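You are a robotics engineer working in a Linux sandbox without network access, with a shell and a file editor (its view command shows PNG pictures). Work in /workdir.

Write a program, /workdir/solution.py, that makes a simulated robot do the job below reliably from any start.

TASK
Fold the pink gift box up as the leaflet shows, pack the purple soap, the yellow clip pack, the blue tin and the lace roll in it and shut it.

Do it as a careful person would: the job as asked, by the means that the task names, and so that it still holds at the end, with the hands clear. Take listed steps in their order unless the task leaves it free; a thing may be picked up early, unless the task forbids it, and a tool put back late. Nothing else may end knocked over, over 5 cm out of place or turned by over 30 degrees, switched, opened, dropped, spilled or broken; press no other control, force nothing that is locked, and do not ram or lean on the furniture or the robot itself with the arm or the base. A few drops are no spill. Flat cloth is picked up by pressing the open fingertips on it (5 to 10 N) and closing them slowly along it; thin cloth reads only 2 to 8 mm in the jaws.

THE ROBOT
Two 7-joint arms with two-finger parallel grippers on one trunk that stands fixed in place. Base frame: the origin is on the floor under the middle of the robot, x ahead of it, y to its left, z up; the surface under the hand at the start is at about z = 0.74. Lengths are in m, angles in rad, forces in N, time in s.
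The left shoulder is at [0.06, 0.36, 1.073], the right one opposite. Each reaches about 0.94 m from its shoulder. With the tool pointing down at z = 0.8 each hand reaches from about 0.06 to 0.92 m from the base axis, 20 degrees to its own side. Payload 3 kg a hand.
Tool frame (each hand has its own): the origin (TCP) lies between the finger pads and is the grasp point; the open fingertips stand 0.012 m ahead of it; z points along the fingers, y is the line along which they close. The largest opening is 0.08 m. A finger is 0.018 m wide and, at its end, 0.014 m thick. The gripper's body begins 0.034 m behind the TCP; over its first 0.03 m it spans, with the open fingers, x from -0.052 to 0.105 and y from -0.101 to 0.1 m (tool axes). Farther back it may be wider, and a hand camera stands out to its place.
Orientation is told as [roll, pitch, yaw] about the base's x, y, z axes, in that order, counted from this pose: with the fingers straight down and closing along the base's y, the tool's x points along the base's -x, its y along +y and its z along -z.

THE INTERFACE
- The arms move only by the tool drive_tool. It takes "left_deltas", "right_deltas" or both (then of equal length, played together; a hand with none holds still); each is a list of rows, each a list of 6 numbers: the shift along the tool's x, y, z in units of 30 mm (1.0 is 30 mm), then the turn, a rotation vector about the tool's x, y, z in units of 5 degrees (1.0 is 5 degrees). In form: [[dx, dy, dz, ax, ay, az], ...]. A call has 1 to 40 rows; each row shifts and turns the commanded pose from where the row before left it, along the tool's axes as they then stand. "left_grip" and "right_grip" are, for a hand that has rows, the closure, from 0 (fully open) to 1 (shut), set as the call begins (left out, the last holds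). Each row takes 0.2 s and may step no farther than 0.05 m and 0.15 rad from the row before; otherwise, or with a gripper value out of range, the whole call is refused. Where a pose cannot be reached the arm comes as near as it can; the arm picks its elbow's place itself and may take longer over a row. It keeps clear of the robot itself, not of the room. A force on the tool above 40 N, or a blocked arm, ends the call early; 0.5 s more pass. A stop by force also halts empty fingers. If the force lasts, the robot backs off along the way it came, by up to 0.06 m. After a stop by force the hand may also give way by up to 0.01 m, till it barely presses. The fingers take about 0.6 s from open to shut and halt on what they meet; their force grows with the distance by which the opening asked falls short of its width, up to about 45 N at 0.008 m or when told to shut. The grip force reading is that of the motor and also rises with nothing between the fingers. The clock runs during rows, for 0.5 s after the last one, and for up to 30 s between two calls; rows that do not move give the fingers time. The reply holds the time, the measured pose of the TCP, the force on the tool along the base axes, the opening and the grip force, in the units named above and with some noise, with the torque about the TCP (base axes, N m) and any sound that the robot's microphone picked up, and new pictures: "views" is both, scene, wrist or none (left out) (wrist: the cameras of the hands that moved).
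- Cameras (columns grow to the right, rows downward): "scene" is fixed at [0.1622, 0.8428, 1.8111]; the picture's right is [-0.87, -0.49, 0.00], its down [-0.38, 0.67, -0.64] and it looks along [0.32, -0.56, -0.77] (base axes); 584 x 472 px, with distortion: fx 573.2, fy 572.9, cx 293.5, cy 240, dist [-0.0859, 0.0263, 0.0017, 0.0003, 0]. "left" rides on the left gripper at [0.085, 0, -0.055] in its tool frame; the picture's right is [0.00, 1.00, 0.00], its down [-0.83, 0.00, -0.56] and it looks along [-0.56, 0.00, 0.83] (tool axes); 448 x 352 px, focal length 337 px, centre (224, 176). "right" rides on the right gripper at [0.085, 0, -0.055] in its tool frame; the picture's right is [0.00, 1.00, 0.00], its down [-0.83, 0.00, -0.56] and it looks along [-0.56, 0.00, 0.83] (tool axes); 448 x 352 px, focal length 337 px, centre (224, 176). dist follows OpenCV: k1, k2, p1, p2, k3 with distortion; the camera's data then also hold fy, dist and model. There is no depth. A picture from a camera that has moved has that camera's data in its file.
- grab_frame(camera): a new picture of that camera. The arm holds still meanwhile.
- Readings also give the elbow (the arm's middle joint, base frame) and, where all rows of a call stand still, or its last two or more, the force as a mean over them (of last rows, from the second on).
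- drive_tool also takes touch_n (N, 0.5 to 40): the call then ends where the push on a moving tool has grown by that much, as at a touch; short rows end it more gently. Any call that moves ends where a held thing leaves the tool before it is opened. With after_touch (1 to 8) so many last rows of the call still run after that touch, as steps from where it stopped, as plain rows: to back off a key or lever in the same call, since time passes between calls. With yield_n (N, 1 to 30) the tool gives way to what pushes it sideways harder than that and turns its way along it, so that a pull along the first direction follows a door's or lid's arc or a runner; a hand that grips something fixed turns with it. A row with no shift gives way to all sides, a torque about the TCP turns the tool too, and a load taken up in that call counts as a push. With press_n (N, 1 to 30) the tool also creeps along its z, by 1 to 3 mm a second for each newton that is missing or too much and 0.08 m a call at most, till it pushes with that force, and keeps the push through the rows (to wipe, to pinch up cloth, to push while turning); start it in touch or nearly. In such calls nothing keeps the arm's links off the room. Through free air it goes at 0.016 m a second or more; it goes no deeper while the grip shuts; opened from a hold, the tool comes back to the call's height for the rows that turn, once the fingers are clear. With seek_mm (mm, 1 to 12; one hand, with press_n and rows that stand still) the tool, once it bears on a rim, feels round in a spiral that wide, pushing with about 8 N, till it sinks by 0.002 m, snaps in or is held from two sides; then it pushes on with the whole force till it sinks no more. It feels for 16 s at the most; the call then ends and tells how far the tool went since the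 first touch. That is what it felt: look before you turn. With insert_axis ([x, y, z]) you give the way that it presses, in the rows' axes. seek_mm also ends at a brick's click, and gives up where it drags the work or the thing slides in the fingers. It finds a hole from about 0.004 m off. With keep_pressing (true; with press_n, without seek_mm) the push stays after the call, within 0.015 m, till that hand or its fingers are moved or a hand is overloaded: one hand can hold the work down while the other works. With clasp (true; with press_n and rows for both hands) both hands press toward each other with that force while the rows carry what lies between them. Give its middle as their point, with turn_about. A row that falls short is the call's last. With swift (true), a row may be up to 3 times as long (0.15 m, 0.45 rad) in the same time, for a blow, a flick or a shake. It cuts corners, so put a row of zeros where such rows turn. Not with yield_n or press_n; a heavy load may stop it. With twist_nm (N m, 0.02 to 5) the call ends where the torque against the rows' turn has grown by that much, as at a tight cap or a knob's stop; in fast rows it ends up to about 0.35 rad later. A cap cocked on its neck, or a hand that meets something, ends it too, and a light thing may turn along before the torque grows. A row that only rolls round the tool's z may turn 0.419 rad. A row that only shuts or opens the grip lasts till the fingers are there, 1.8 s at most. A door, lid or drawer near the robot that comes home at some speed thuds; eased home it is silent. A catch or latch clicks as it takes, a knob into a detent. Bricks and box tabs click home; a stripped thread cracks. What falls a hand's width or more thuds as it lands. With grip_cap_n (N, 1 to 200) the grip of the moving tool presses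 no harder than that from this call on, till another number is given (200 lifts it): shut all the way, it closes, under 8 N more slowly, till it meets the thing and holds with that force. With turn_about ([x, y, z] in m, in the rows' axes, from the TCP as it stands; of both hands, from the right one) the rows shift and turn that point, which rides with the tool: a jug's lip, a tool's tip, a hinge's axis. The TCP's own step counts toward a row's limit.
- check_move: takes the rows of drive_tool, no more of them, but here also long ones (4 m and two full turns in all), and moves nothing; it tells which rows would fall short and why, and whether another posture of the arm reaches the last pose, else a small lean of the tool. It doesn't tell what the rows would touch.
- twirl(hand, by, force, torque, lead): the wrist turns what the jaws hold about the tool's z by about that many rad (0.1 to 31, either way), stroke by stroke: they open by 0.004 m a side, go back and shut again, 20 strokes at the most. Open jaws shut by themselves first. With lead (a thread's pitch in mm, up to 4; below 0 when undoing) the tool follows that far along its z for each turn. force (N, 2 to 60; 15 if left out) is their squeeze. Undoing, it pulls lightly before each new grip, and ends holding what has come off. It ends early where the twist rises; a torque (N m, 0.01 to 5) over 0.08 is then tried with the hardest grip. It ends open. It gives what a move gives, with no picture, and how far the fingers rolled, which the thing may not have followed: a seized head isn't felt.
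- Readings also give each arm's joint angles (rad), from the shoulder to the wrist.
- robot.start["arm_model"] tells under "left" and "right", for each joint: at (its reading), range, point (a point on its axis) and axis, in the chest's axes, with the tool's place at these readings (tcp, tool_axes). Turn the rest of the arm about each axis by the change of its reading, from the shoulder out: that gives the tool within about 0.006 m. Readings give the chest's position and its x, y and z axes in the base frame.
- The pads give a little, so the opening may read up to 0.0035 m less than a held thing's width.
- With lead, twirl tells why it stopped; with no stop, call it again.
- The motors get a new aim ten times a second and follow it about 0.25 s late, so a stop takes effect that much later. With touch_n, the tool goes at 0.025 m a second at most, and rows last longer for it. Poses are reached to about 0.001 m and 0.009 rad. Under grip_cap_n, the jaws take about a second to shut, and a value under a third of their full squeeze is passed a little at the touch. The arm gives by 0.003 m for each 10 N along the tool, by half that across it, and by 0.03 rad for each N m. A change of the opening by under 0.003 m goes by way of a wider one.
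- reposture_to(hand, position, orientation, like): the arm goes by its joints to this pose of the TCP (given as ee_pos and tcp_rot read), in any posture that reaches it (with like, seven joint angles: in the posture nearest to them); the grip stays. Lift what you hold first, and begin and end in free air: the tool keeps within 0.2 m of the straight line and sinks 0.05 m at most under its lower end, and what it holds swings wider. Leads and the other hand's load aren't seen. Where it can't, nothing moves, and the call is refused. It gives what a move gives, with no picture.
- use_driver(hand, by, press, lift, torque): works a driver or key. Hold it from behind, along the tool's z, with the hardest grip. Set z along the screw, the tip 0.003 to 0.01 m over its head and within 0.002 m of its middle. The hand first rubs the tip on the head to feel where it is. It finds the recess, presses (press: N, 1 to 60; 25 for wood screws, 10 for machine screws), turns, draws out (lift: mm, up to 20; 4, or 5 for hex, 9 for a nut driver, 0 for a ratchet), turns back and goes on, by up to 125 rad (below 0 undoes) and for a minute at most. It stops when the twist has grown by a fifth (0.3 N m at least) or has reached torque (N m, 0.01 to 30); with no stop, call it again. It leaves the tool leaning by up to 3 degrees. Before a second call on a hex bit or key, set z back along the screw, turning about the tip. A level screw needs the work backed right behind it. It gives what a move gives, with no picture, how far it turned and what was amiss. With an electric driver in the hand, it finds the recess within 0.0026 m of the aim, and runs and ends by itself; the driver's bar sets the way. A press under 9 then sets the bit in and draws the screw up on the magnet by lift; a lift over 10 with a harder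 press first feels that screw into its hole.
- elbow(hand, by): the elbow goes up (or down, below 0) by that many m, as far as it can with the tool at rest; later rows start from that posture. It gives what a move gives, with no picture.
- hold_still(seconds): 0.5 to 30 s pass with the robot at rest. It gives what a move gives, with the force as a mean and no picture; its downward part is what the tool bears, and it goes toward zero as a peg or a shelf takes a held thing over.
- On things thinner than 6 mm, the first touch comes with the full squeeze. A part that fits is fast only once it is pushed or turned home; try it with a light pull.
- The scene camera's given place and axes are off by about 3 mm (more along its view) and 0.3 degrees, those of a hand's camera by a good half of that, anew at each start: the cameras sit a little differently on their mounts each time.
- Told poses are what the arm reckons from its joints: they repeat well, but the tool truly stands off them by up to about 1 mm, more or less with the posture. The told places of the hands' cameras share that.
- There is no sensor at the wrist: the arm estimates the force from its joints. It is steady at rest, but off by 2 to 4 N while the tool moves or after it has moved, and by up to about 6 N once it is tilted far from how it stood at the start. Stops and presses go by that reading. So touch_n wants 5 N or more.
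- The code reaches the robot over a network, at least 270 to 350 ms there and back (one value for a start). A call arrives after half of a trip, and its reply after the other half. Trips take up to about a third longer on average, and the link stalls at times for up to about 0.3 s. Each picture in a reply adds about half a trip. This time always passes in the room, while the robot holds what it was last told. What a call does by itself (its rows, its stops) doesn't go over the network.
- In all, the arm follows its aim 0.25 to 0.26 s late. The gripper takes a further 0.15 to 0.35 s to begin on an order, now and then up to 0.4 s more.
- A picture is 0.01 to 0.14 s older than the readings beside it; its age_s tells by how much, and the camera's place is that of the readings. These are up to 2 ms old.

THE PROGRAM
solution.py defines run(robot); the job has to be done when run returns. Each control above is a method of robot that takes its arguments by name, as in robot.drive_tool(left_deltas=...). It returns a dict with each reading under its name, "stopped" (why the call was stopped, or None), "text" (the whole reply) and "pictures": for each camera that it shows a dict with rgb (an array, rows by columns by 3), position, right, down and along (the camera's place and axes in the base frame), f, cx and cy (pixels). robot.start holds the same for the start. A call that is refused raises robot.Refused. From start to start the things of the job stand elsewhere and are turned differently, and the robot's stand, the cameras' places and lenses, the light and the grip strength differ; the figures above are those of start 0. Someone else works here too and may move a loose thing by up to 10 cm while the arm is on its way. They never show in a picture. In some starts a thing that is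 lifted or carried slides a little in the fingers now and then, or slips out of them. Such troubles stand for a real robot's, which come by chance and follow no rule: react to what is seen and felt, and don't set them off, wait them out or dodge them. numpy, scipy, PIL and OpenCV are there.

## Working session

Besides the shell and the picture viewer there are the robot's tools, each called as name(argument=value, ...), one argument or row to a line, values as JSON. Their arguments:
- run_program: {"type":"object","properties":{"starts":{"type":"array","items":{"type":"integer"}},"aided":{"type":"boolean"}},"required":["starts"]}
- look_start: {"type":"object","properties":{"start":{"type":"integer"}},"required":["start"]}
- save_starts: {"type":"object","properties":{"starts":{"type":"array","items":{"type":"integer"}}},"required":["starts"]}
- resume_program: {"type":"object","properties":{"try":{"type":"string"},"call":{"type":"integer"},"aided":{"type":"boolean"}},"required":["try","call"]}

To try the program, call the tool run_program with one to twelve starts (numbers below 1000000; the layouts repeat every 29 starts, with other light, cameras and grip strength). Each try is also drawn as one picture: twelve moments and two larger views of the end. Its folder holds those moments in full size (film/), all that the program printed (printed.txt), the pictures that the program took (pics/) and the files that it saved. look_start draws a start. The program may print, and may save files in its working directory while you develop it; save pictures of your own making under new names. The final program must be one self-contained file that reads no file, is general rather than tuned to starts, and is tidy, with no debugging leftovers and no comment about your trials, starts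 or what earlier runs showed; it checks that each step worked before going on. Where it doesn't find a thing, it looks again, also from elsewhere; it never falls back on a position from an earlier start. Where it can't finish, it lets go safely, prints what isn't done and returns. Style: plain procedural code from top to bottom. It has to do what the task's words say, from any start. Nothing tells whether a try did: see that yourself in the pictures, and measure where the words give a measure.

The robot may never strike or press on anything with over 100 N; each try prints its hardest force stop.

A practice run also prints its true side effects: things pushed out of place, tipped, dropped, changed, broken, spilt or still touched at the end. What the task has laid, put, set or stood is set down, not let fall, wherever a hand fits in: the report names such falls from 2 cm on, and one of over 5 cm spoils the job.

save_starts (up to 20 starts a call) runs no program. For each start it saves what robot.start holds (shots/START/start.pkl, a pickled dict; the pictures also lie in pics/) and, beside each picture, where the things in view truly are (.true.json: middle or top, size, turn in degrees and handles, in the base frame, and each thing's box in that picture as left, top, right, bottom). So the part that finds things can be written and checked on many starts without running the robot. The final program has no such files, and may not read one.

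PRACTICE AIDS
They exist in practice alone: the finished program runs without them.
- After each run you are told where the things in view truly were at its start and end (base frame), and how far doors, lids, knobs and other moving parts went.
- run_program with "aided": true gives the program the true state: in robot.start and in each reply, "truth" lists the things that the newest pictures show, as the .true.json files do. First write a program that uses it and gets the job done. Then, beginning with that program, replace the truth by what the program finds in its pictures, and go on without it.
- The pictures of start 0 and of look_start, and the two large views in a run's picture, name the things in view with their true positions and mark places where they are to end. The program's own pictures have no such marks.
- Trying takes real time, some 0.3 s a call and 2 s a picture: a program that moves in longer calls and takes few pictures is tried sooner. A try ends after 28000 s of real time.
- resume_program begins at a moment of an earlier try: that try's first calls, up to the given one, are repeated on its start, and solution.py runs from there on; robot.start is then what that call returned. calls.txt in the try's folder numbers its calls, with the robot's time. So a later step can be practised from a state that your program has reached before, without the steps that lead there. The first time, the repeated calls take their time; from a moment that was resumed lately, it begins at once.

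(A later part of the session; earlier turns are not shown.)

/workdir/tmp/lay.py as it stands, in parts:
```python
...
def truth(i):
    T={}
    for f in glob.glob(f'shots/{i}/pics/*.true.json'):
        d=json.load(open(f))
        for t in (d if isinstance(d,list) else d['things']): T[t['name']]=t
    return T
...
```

View /workdir/tmp/m0.png

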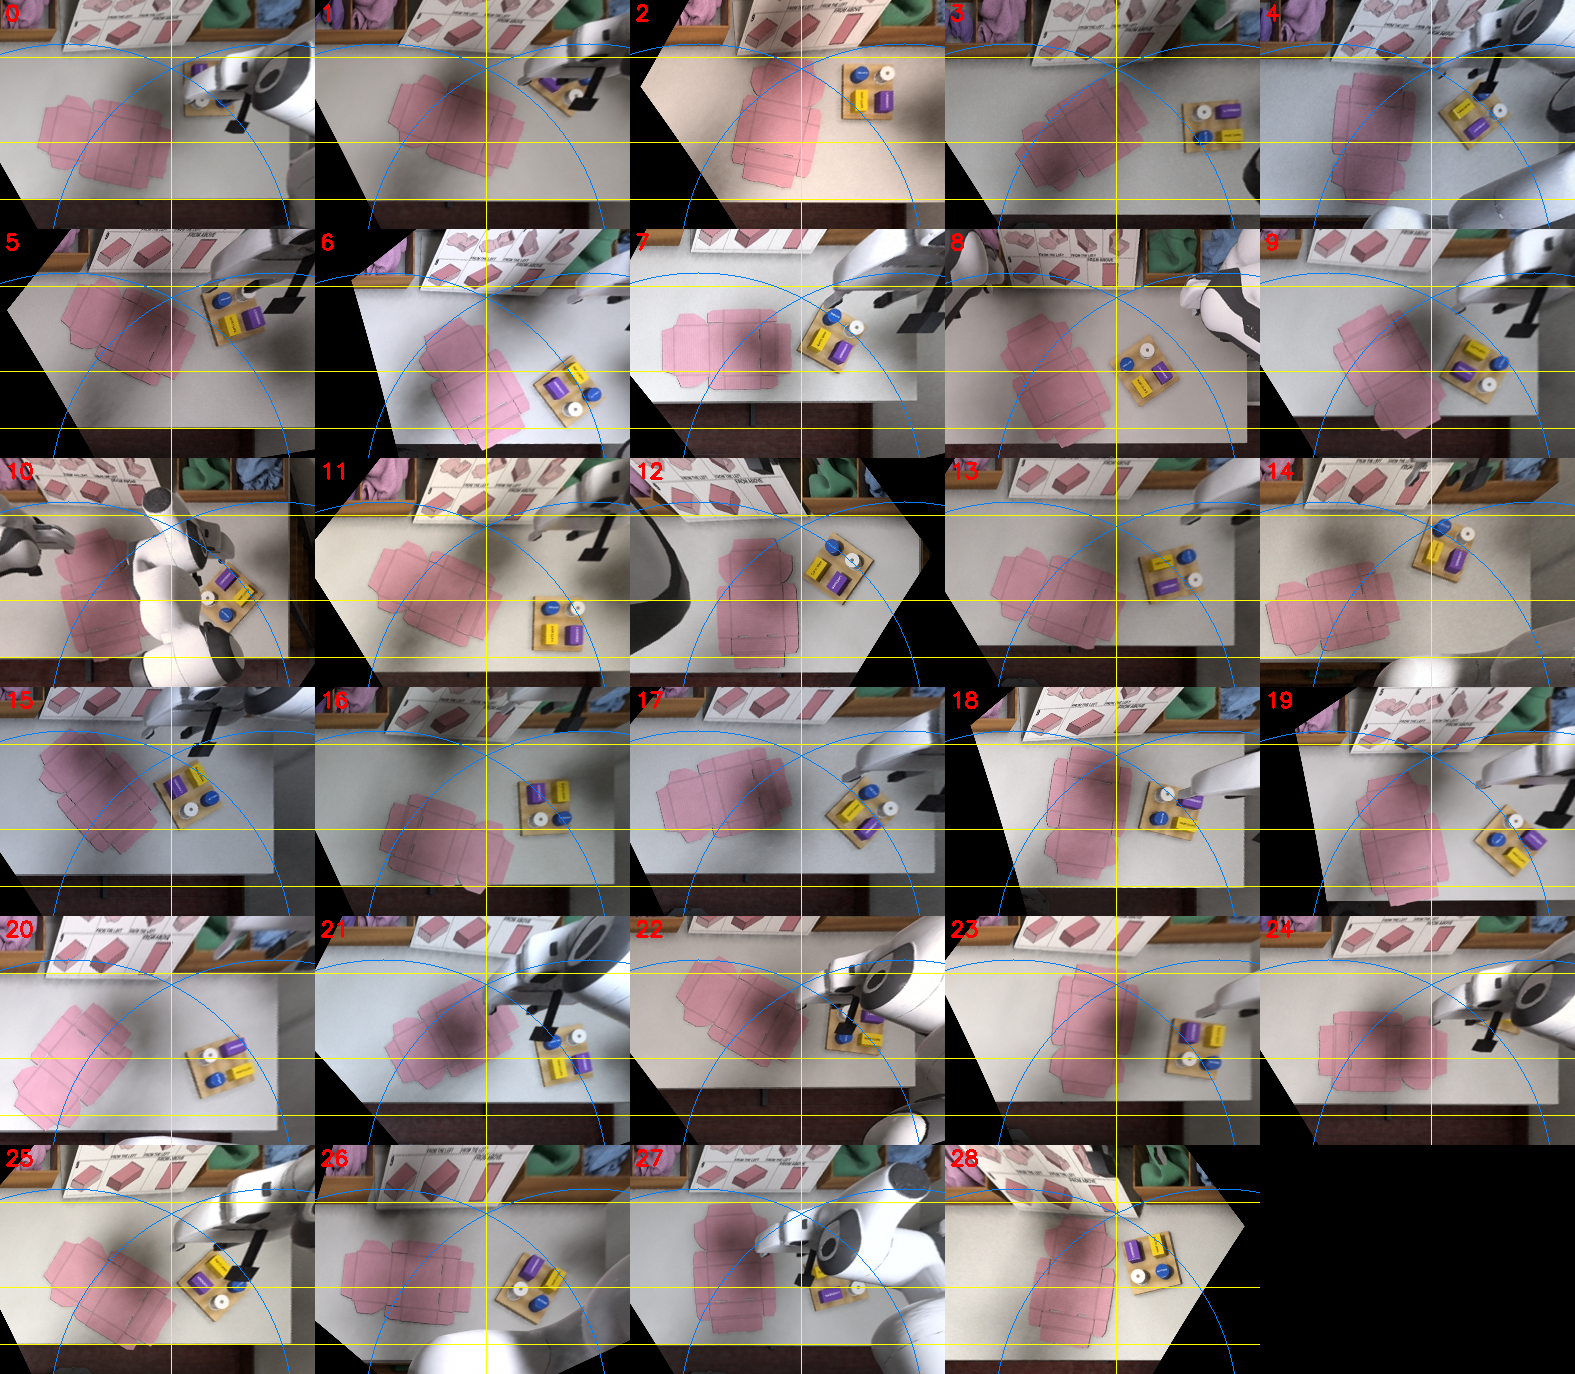

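```bash
cd /workdir; python3 - <<'E'
import pickle,numpy as np,cv2,sys
sys.path.insert(0,'tmp'); from lay import truth
r=pickle.load(open('shots/0/start.pkl','rb'))
for h in ('left','right'):
    m=r['arm_model'][h]; 
    js=m['joints'] if isinstance(m,dict) and 'joints' in m else m
    print(h,[(j['at'],j['range']) for j in js] if isinstance(js,list) else str(js)[:900])
print(r['arm_model']['left']['joints'][1] if 'joints' in r['arm_model']['left'] else '')
Z=set();CZ=[];st=[]
for i in range(29):
    T=truth(i); Z.add(tuple(T['pink gift box']['foot_top_z'])); r=pickle.load(open(f'shots/{i}/start.pkl','rb')); CZ.append(r['chest position']); st.append(r['left_ee_pos']+r['right_ee_pos']+r['left_tcp_rot']+r['right_tcp_rot'])
print(Z,np.min(CZ,0),np.max(CZ,0)); print(np.min(st,0),np.max(st,0))
ims=[pickle.load(open(f'shots/{i}/start.pkl','rb'))['pictures'][c]['rgb'] for i,c in ((2,'right'),(5,'right'),(6,'left'),(7,'right'),(14,'right'),(16,'left'))]
cv2.imwrite('tmp/m1.png',np.vstack([np.hstack(ims[:3]),np.hstack(ims[3:])])[:,:,::-1])
E
```

```text
left {'at': [0.33126, -0.1583, 0.09756, 2.29458, 0.01798, 1.00496, 0.41836], 'range': [[-2.86234, 2.86234], [-1.72788, 1.72788], [-2.86234, 2.86234], [0.10472, 3.03687], [-2.86234, 2.86234], [-0.57596, 3.12414], [-3.64774, 2.07694]], 'point': [[0.06, 0.36, 0.0], [0.06, 0.36, 0.0], [0.0129, 0.3762, 0.312], [0.087, 0.3422, 0.325], [0.423, 0.1914, 0.1886], [0.423, 0.1914, 0.1886], [0.5034, 0.1558, 0.0816]], 'axis': [[0.0, 0.0, -1.0], [0.3252, 0.9456, 0.0], [0.1491, -0.0513, -0.9875], [0.4145, 0.9099, 0.0153], [-0.7714, 0.3424, 0.5364], [0.4058, 0.914, 0.0002], [0.0002, -0.0003, 1.0]], 'slides': [False, False, False, False, False, False, False], 'tcp': [0.5034, 0.1558, -0.0184], 'tool_axes': [[-1.0, -0.0004, 0.0002], [-0.0004, 1.0,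 0.0003], [-0.0002, 0.0003, -1.0]]}
right {'at': [0.13788, 0.1117, 0.08168, 2.00922, -0.01065, 1.02084, 0.22462], 'range': [[-2.86234, 2.86234], [-1.72788, 1.72788], [-2.86234, 2.86234], [0.10472, 3.03687], [-2.86234, 2.86234], [-0.57596, 3.12414], [-3.64774, 2.07694]], 'point': [[0.06, -0.36, 0.0], [0.06, -0.36, 0.0], [0.0949, -0.3552, 0.314], [0.1749, -0.3373, 0.3049], [0.5363, -0.2556, 0.1746], [0.5363, -0.2556, 0.1746], [0.6221, -0.236, 0.0676]], 'axis': [[0.0, 0.0, 1.0], [-0.1374, 0.9905, 0.0], [0.1105, 0.0153, 0.9938], [-0.2173, 0.9761, 0.0091], [0.8312, 0.1899, -0.5225], [-0.2227, 0.9749, 0.0], [0.0001, 0.0, -1.0]], 'slides': [False, False, False, False, False, False, False], 'tcp': [0.6221, -0.236, -0.0324], 'tool_axes': [[-1.0, 0.0, -0.0001], [0.0, 1.0, 0.0], [0.0001, 0.0, -1.0]]}

{(0.74, 0.743)} [-3.0000e-04 -2.0000e-04  1.0728e+00] [2.0000e-04 2.0000e-04 1.0733e+00]
[ 0.4556 -0.0455  0.9737  0.3973 -0.4034  0.9739  0.     -0.005  -0.003
 -0.002   0.     -0.002 ] [ 0.655   0.3539  1.0828  0.6502 -0.1367  1.081   0.002   0.002   0.002
  0.002   0.002   0.009 ]
```

View /workdir/tmp/m1.png

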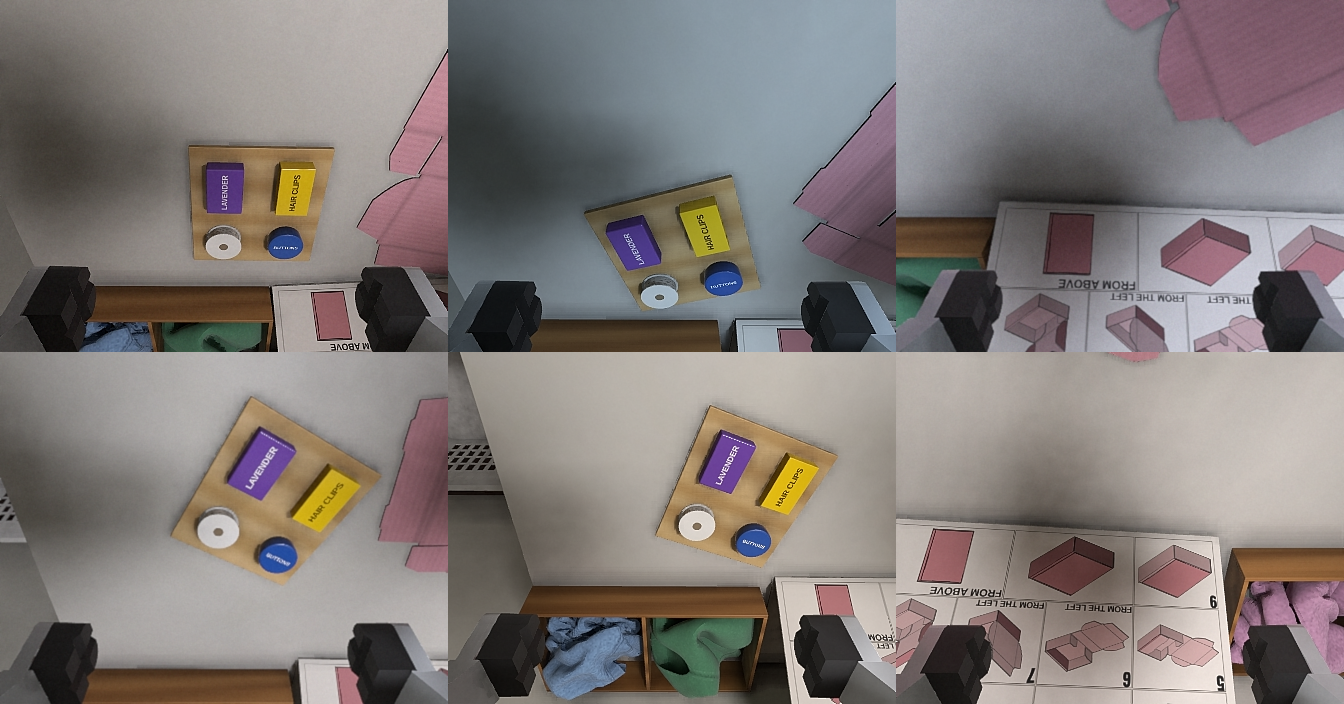

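```bash
cd /workdir; ls; echo ------; cat lib0.py
```

```text
e1.py
e10.py
e11.py
e12.py
e13.py
e14.py
e15.py
e16.py
e17.py
e2.py
e3.py
e4.py
e5.py
e6.py
e7.py
e8.py
e9.py
last.sh
lib0.py
pics
runs
shots
solution.py
start0
tmp
------
import numpy as np, cv2, pickle
from scipy.spatial.transform import Rotation as Rot
np.set_printoptions(precision=1,suppress=True,linewidth=200)
R0=np.diag([-1.,1.,-1.])
def Rz(a): return Rot.from_euler('z',a,degrees=True).as_matrix()
def Ry(a): return Rot.from_euler('y',a,degrees=True).as_matrix()
def Rx(a): return Rot.from_euler('x',a,degrees=True).as_matrix()
def pose(r,h):
    return np.array(r[h+'_ee_pos']), Rot.from_euler('xyz',r[h+'_tcp_rot']).as_matrix()@R0
def rows_between(p,R,q,Q,step=0.04,turn=0.13,n=None):
    rv=Rot.from_matrix(R.T@Q).as_rotvec()
    if n is None: n=max(1,int(np.ceil(max(np.linalg.norm(q-p)/step,np.linalg.norm(rv)/turn))))
    out=[];Rk=R
    dR=Rot.from_rotvec(rv/n).as_matrix()
    for k in range(n):
        out.append(list(Rk.T@(q-p)/n/0.03)+list(np.degrees(rv/n)/5)); Rk=Rk@dR
    return out
def heading(R,h):
    z=R[:,2]; ax=np.cross(z,[0,0,-1.]); n=np.linalg.norm(ax)
    x=(Rot.from_rotvec(ax/n*np.arctan2(n,-z[2])).apply(R[:,0]) if n>1e-9 else R[:,0])
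    lo=-250 if h=='left' else -90
    return (np.degrees(np.arctan2(-x[1],-x[0]))-lo)%360+lo
def rows_h(h,p,R,q,Q,step=0.04,turn=0.13,n=None):
    a,b=heading(R,h),heading(Q,h)
    if abs(a-b)<100: return rows_between(p,R,q,Q,step,turn,n)
    A0,B0=Rz(-a)@R,Rz(-b)@Q; rv=Rot.from_matrix(A0.T@B0).as_rotvec()
    if n is None: n=int(np.ceil(max(np.linalg.norm(q-p)/step,(np.radians(abs(a-b))+np.linalg.norm(rv))/turn)))
    P=[(p+(q-p)*t,Rz(a+(b-a)*t)@A0@Rot.from_rotvec(rv*t).as_matrix()) for t in np.linspace(0,1,n+1)]
    return [rows_between(*P[i],*P[i+1],n=1)[0] for i in range(n)]
def rpy(r,p,y): return Rot.from_euler('xyz',[r,p,y],degrees=True).as_matrix()@R0
class G: pass
def init(robot):
    G.robot=robot; G.r=robot.start; G.T={}
    G.cmd={h:pose(G.r,h) for h in ('left','right')}
    upd()
def upd():
    tr=G.r.get('truth')
    if tr:
        if isinstance(tr,dict): tr=tr.get('things',tr)
        G.new=[t['name'] for t in tr]
        for t in tr: G.T[t['name']]=t
def setbox(c=None,yaw=None):
    b=G.T['pink gift box']
    G.c=np.array([*(b['centre'][:2] if c is None else c),0.74]); G.B=Rz(b['yaw'] if yaw is None else yaw)
def W(u,v,z): return G.c+G.B@np.array([u,v,z])/1000
def tip(u,v,z,yaw=0,pitch=0,roll=0,at=(0,0,12)):
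    Q=G.B@rpy(roll,pitch,yaw); return W(u,v,z)-Q@np.array(at)/1000,Q
def show(tag=''):
    s=f"{tag} t={G.r['time']:.1f}"
    for h in ('left','right'):
        p,R=pose(G.r,h); s+=f" | {h[0]} {G.B.T@(p+R[:,2]*0.012-G.c)*1000} F{G.B.T@np.array(G.r[h+'_wrist_force'])} o{G.r[h+'_opening']*1000:.1f}"
    if G.r['stopped']: s+=' STOP '+str(G.r['stopped'])[:400]
    for l in G.r['text'].split('\n'):
        if any(x in l for x in ('sound','heard','click','microph','thud')): s+=' '+l
    print(s)
def ang(tag='',cam='scene'):
    r=G.robot.grab_frame(camera=cam); G.r=dict(G.r,**r); upd()
    b=G.T['pink gift box']
    print('   ',tag,b['centre'],b['yaw'],b['tilt'],{k[14:]:round(G.T[k]['now']) for k in G.new if 'now' in G.T[k]})
def go(left=None,right=None,step=0.04,turn=0.13,tag='',hold=0,**k):
    rows={}
    paths={h:(w if isinstance(w,list) else [w]) for h,w in (('left',left),('right',right)) if w is not None}
    cur={h:G.cmd[h] for h in paths}
    for i in range(max(len(w) for w in paths.values())):
        tg={h:w[min(i,len(w)-1)] for h,w in paths.items()}
        n=max(len(rows_h(h,*cur[h],*tg[h],step,turn)) for h in paths)
        for h in paths:
            rows.setdefault(h,[]).extend(rows_h(h,*cur[h],*tg[h],n=n)); cur[h]=tg[h]
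    for h in rows: rows[h]+=[[0]*6]*hold
    N=len(next(iter(rows.values())))
    for a in range(0,N,40):
        G.r=G.robot.drive_tool(**{h+'_deltas':v[a:a+40] for h,v in rows.items()},**k); upd()
        if G.r['stopped']: break
    for h in paths: G.cmd[h]=pose(G.r,h) if G.r['stopped'] else cur[h]
    show(tag)
    for h in paths:
        p,R=pose(G.r,h)
        if np.linalg.norm(p-G.cmd[h][0])>0.016 or Rot.from_matrix(R.T@G.cmd[h][1]).magnitude()>0.08:
            print('SHORT',h,G.r['text'][:900]); raise SystemExit
    if G.r['stopped'] and 'touch_n' not in k and 'left the tool' not in G.r['stopped']: raise SystemExit
    return G.r
def still(h,n=2,tag='',**k):
    G.r=G.robot.drive_tool(**{h+'_deltas':[[0]*6]*n},**k); upd(); show(tag); return G.r

def J(): print('      ',np.round(G.r['left_joint angles'],2).tolist(),np.round(G.r['right_joint angles'],2).tolist())
def chk(h,t):
    r=G.robot.check_move(**{h+'_deltas':rows_between(*G.cmd[h],*t)}); print('CHK',r['text'][:300])
def shift(h,d):
    p,R=G.cmd[h]; return p+G.B@np.array(d)/1000,R
def A(*names,cam='scene',tag=''):
    r=G.robot.grab_frame(camera=cam); G.r=dict(G.r,**r); upd()
    b=G.T['pink gift box']
    if not hasattr(G,'B'): setbox()
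    print('   ',tag,'box',G.B.T@(np.array(b['centre'])-G.c)*1000,b['yaw'],b['tilt'],' '.join(AB(k)+'%.0f'%G.T[k]['now'] for k in sorted(G.new) if 'now' in G.T[k] and (abs(G.T[k]['now'])>0.6 or k[14:] in names)))
def S(a): return np.sin(np.radians(a))
def C(a): return np.cos(np.radians(a))
def wait(t): G.r=dict(G.r,**G.robot.hold_still(seconds=t))
def grip(h,w,n=3,tag='',**k): return still(h,n,tag,**{h+'_grip':float(np.clip(1-w/80,0,1))},**k)
def AB(k): return ''.join(w[0].upper() for w in k[14:].split())+'='
HB=np.array([[-20,20,-100,100,-110,-34],[-52,-20,-20,20,-80,-45],[80,105,-12,12,-77,-52],[20,85,-8,8,-95,-70],[-44,44,-44,44,-220,-107],[-9,9,-24,24,-34,12]],float)
def _pts(b,s=7):
    g=np.stack(np.meshgrid(*[np.linspace(b[2*i],b[2*i+1],int((b[2*i+1]-b[2*i])/s)+2) for i in range(3)],indexing='ij'),-1)
    m=np.zeros(g.shape[:3],bool); m[[0,-1]]=m[:,[0,-1]]=m[:,:,[0,-1]]=True
    return g[m]
HP=np.vstack([_pts(b) for b in HB])
def clear(a,b):
    P=(HP@a[1].T+(a[0]-b[0])*1000)@b[1]
    c=(HB[:,0::2]+HB[:,1::2])/2; h=(HB[:,1::2]-HB[:,0::2])/2
    d=np.abs(P[:,None]-c)-h
    return (np.linalg.norm(np.maximum(d,0),axis=2)+np.minimum(d.max(2),0)).min()
def ori(y,z,x=None):
    y=np.array(y,float);y/=np.linalg.norm(y);z=np.array(z,float);z-=y*(y@z);z/=np.linalg.norm(z)
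    return np.c_[np.cross(y,z),y,z]
def tipR(u,v,z,R,at=(0,0,12)):
    Q=G.B@R; return W(u,v,z)-Q@np.array(at)/1000,Q
def d(a): return np.array([-C(a),S(a)])
def _rect(a,b,c,e): return [(a,c),(b,c),(b,e),(a,e)]
PAN={'B':(None,None,None,_rect(-91.5,91.5,-66.6,66.6)),
 'FW':('B',(0,-66.7),(0,-1),_rect(-93,93,-115.7,-66.7)),'WT':('FW',(0,-115.7),(0,-1),_rect(-88,88,-122.2,-115.7)),
 'IW':('WT',(0,-122.2),(0,-1),_rect(-87,87,-169,-122.2)),'BW':('B',(0,66.6),(0,1),_rect(-91.5,91.5,66.6,115.5)),
 'L':('BW',(0,115.5),(0,1),_rect(-87.5,87.5,115.5,238.4)),'LF':('L',(0,238.4),(0,1),[(-82,238.4),(82,238.4),(71,280),(-71,280)])}
for n,s in (('R',1),('L',-1)):
    m=lambda P:[(s*u,v) for u,v in P]
    PAN[n+'S']=('B',(s*91.5,0),(s,0),m(_rect(91.5,141,-64,64)))
    PAN[n+'FE']=(n+'S',(0,-63),(0,-1),m([(95,-63),(139,-63),(139,-102),(128,-123),(95,-123)]))
    PAN[n+'BE']=(n+'S',(0,63),(0,1),m([(95,63),(139,63),(139,100),(128,120),(95,120)]))
    PAN[n+'LW']=('L',(s*87.5,0),(s,0),m([(87.5,123),(100,130),(112,143),(128,167),(128,217),(87.5,232)]))
def frames(an):
    F={}
    for n,(par,p,o,_) in PAN.items():
        if par is None: F[n]=(np.eye(3),np.zeros(3)); continue
        R=Rot.from_rotvec(np.cross([*o,0],[0,0,1])*np.radians(an.get(n,0))).as_matrix(); p=np.array([*p,1.5])
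        F[n]=(F[par][0]@R,F[par][0]@(p-R@p)+F[par][1])
    return F
def _samp(P):
    P=np.array(P,np.float32); lo,hi=P.min(0),P.max(0)
    g=[(u,v) for u in np.arange(lo[0],hi[0],5) for v in np.arange(lo[1],hi[1],5) if cv2.pointPolygonTest(P,(float(u),float(v)),False)>=0]
    g+=[a+(b-a)*t for a,b in zip(P,np.roll(P,1,0)) for t in np.linspace(0,1,int(np.linalg.norm(b-a)/2)+2)]
    return np.c_[np.array(g),np.full(len(g),1.5)]
SAMP={n:_samp(v[3]) for n,v in PAN.items()}
def boxclear(t,an,w=0,lim=15):
    hb=np.vstack([HB[:5]]+[[-9,9,*sorted((s*w/2,s*(w/2+t2))),z0,z1] for s in(-1,1) for t2,z0,z1 in((14,-5,12),(17,-15,-5),(21,-25,-15),(24,-34,-25))])
    c=(hb[:,0::2]+hb[:,1::2])/2; h=(hb[:,1::2]-hb[:,0::2])/2; out={}
    for n,(R,p) in frames(an).items():
        P=((SAMP[n]@R.T+p)@G.B.T+(G.c-t[0])*1000)@t[1]
        q=np.abs(P[:,None]-c)-h; D=(np.linalg.norm(np.maximum(q,0),axis=2)+np.minimum(q.max(2),0)).min(0)-1.5
        if D.min()<lim: out[n]=(round(D.min()),(['body','block','cam','brk','l7']+['f']*8)[D.argmin()])
    return out
_show=show
def show(tag=''):
    if getattr(G,'quiet',0) and not tag and not G.r['stopped'] and 'heard' not in G.r['text']: return
    _show(tag)
```

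```bash
cd /workdir; for f in e2.py e4.py e5.py e7.py; do echo "=== $f"; cat $f; done
```

```text
=== e2.py
def side(s,amax,K,H):
    ky=180 if s>0 else 0; hy=180-ky
    k=lambda u,z: tip(s*u,0,z,ky)
    go(**{H:tip(-s*60,0,70,hy),K:k(165,70)},left_grip=1,right_grip=1)
    go(**{H:tip(-s*60,0,8,hy),K:k(160,8)})
    go(**{H:tip(-s*60,0,-4,hy),K:k(156,0.3)},step=0.004,hold=1)
    go(**{K:k(146.5,0.3)},step=0.003,hold=2,tag='preload')
    go(**{K:[k(100.5+46*C(a),0.3+0.87*46*S(a)) for a in range(4,41,4)]},hold=8)
    go(**{K:[k(152,24),k(156,3)]},step=0.01)
    go(**{K:[k(100.5+48*C(a),max(3,49*S(a)-11)) for a in range(15,91,5)]+[k(100.5+40*C(a),40*S(a)) for a in list(range(95,amax,5))+[amax]]})
    wait(6);A()
    go(**{K:[k(100.5+40*C(a),40*S(a)) for a in range(amax-10,85,-10)]+[k(125,42),k(125,70)]})
    go(**{H:tip(-s*60,0,70,hy)})
def ear(s,e,K,H,w):
    k=lambda u,v,z=28: tip(s*u,e*v,z,90)
    f=lambda a,z=28: k(91.5+34-44*S(a),63+44*C(a),z)
    go(**{H:tip(-s*95,-e*40,75,90),K:k(175,103,75),H+'_grip':0.5,K+'_grip':1-54/80})
    go(**{H:tip(-s*95,-e*40,28,90),K:k(175,103)},step=0.02)
    go(**{H:tip(-s*91.5,-e*40,28,90),H+'_grip':1},hold=4,tag='pinch')
    go(**{K:[f(a) for a in range(-40,91,10)]});A()
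    go(**{K:k(93-w/2,14)},step=0.008);A()
    grip(K,w); wait(6);A()
    grip(K,60); go(**{K:k(93-w/2,14,75),H:tip(-s*91.5,-e*40,28,90),H+'_grip':0.5},step=0.015)
    go(**{H:tip(-s*95,-e*40,75,90)});A(tag='rest')
def run(robot):
    init(robot); setbox()
    go(left=tip(-165,0,200,0),right=tip(165,0,200,180))
    side(1,137,'right','left');A();setbox()
    side(-1,137,'left','right');A();setbox()
    go(left=tip(-150,0,120,90),right=tip(150,0,120,90))
    ear(1,-1,'right','left',29);setbox()
    ear(1,1,'right','left',28);setbox()
    ear(-1,-1,'left','right',29);setbox()
    ear(-1,1,'left','right',28)
    go(left=tip(-250,0,220,90),right=tip(250,0,220,90));A()
=== e4.py
def ear(s,e,K,H,amax=152):
    r=49 if e<0 else 47
    y0=90 if e>0 else (270 if s>0 else -90)
    f=lambda a,z=27,du=0: tip(s*(91.5+du-r*S(a)),e*(63+r*C(a)),z,y0+s*e*a)
    h=lambda z: tip(-s*(91.5+(z-1.5)*np.tan(np.radians(10))),-e*40,z,90,22*-e,-10*s)
    go(**{H:h(90),K:tip(s*170,e*80,110,180 if s>0 else 0),H+'_grip':0.5,K+'_grip':0.5})
    go(**{K:f(0,90,4)})
    go(**{H:h(27),K:f(0,27,4)},step=0.02)
    go(**{H:h(27),H+'_grip':1,K:f(0),K+'_grip':1},hold=4,tag='pinch')
    go(**{K:[f(a) for a in np.linspace(0,amax,23)[1:]]})
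    wait(7)
    go(**{K:[f(a) for a in np.linspace(amax,90,10)[1:]]})
    go(**{K:f(90),H:h(27),H+'_grip':0.6,K+'_grip':0.6},hold=2)
    go(**{K:f(90,90),H:h(90)})
    go(**{K:tip(s*170,0,110,180 if s>0 else 0)});A(tag='rest')
def run(robot):
    init(robot);A(); setbox()
    ear(1,-1,'right','left');setbox()
    ear(1,1,'right','left');setbox()
    go(right=tip(170,0,110,90),left=tip(-170,0,110,0))
    ear(-1,-1,'left','right');setbox()
    ear(-1,1,'left','right')
    go(left=tip(-200,0,150,0),right=tip(200,0,150,90));A()
=== e5.py
def corner(b,r=40):
    a=min(92,max(0,(b-15)/1.4))
    c3=np.array([-66.7,1.5])+49*d(a)+6.5*d((a+b)/2)
    n=np.array([-S(b),-C(b)])
    if b<90:
        e=c3+47*d(b)+1.5*n
        return e[0],max(3,e[1]-7)
    return tuple(c3+r*d(b)+1.5*n)
def run(robot):
    init(robot);A(); setbox()
    K,H='left','right'; w=46
    h=lambda z,du=0: tip(91.5+du,30,z,90,25)
    k=lambda u,v,z,w=w: tip(u,v,z,0,0,-3 if z<30 else 0,at=(0,w/2+14,12))
    go(**{H:h(90,4),K:k(15,-185,100),H+'_grip':0.5,K+'_grip':1-w/80})
    go(**{H:h(30,4),K:k(15,-180,8)},step=0.02)
    go(**{H:h(30),K:k(15,-177,0.3),H+'_grip':1},hold=4,step=0.004,tag='pinch');A()
    go(**{K:k(15,-165,0.3)},step=0.003,hold=2,tag='preload')
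    go(**{K:[k(15,-122.2-43*C(a),0.3+0.87*46*S(a)) for a in range(4,69,4)]},hold=15);A()
    go(**{K:[k(15,-160,40),k(15,-178,30),k(-52,-178,3)]},step=0.01);A()
    for b0,b1 in ((15,60),(60,90),(90,140),(140,180)):
        go(**{K:[k(-52,*corner(b)) for b in range(b0+5,b1+1,5)]});A()
    v,z=corner(180)
    go(**{K:k(-52,v,38)},step=0.004);A()
    go(**{K:tip(-52,-69+15,38,0),K+'_grip':1-30/80},step=0.003,hold=2);A()
    go(**{K:tip(-52,-69+15,14,0)},step=0.004);A()
    go(**{K:tip(-52,-69+9,14,0),K+'_grip':1-18/80},step=0.002,hold=2);A()
    go(**{K:tip(-52,-63.5,14,0),K+'_grip':1},step=0.002,hold=3);A()
    grip(K,40);A()
=== e7.py
def run(robot):
    init(robot);A(); setbox()
    K,H='left','right'; w=46
    G.cmd[H]=tip(91.5,30,30,90,25) if False else G.cmd[H]
    k=lambda u,v,z,w=w: tip(u,v,z,0,0,0,at=(0,w/2+14,12))
    c2=np.array([-66.7,50.5])
    P=lambda R,b: k(-52,*(c2+R*d(b)+1.5*np.array([-S(b),-C(b)])))
    go(**{K:[P(R,135) for R in (40,30,20,15)]},step=0.005);A()
    go(**{K:[P(15,b) for b in (140,150,160)]},step=0.002);A()
    go(**{K:[P(15,b) for b in (170,180)]},step=0.002);A()
    for z in (50,48,46,44):
        go(**{K:k(-52,-52,z)},step=0.002,hold=2);A()
    wait(5);A()
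    go(**{K:k(-52,-52,56)},step=0.002,hold=2);A()
    go(**{K:k(-52,-20,60)},step=0.006);A()
    go(**{K:k(-52,-20,38)},step=0.004);A()
    go(**{K:tip(-52,-69+15,38,0),K+'_grip':1-30/80},step=0.003,hold=2);A()
    go(**{K:tip(-52,-69+15,14,0)},step=0.004);A()
    go(**{K:tip(-52,-69+9,14,0),K+'_grip':1-18/80},step=0.002,hold=2);A()
    go(**{K:tip(-52,-63.5,14,0),K+'_grip':1},step=0.002,hold=3);A()
    grip(K,40);A()
```

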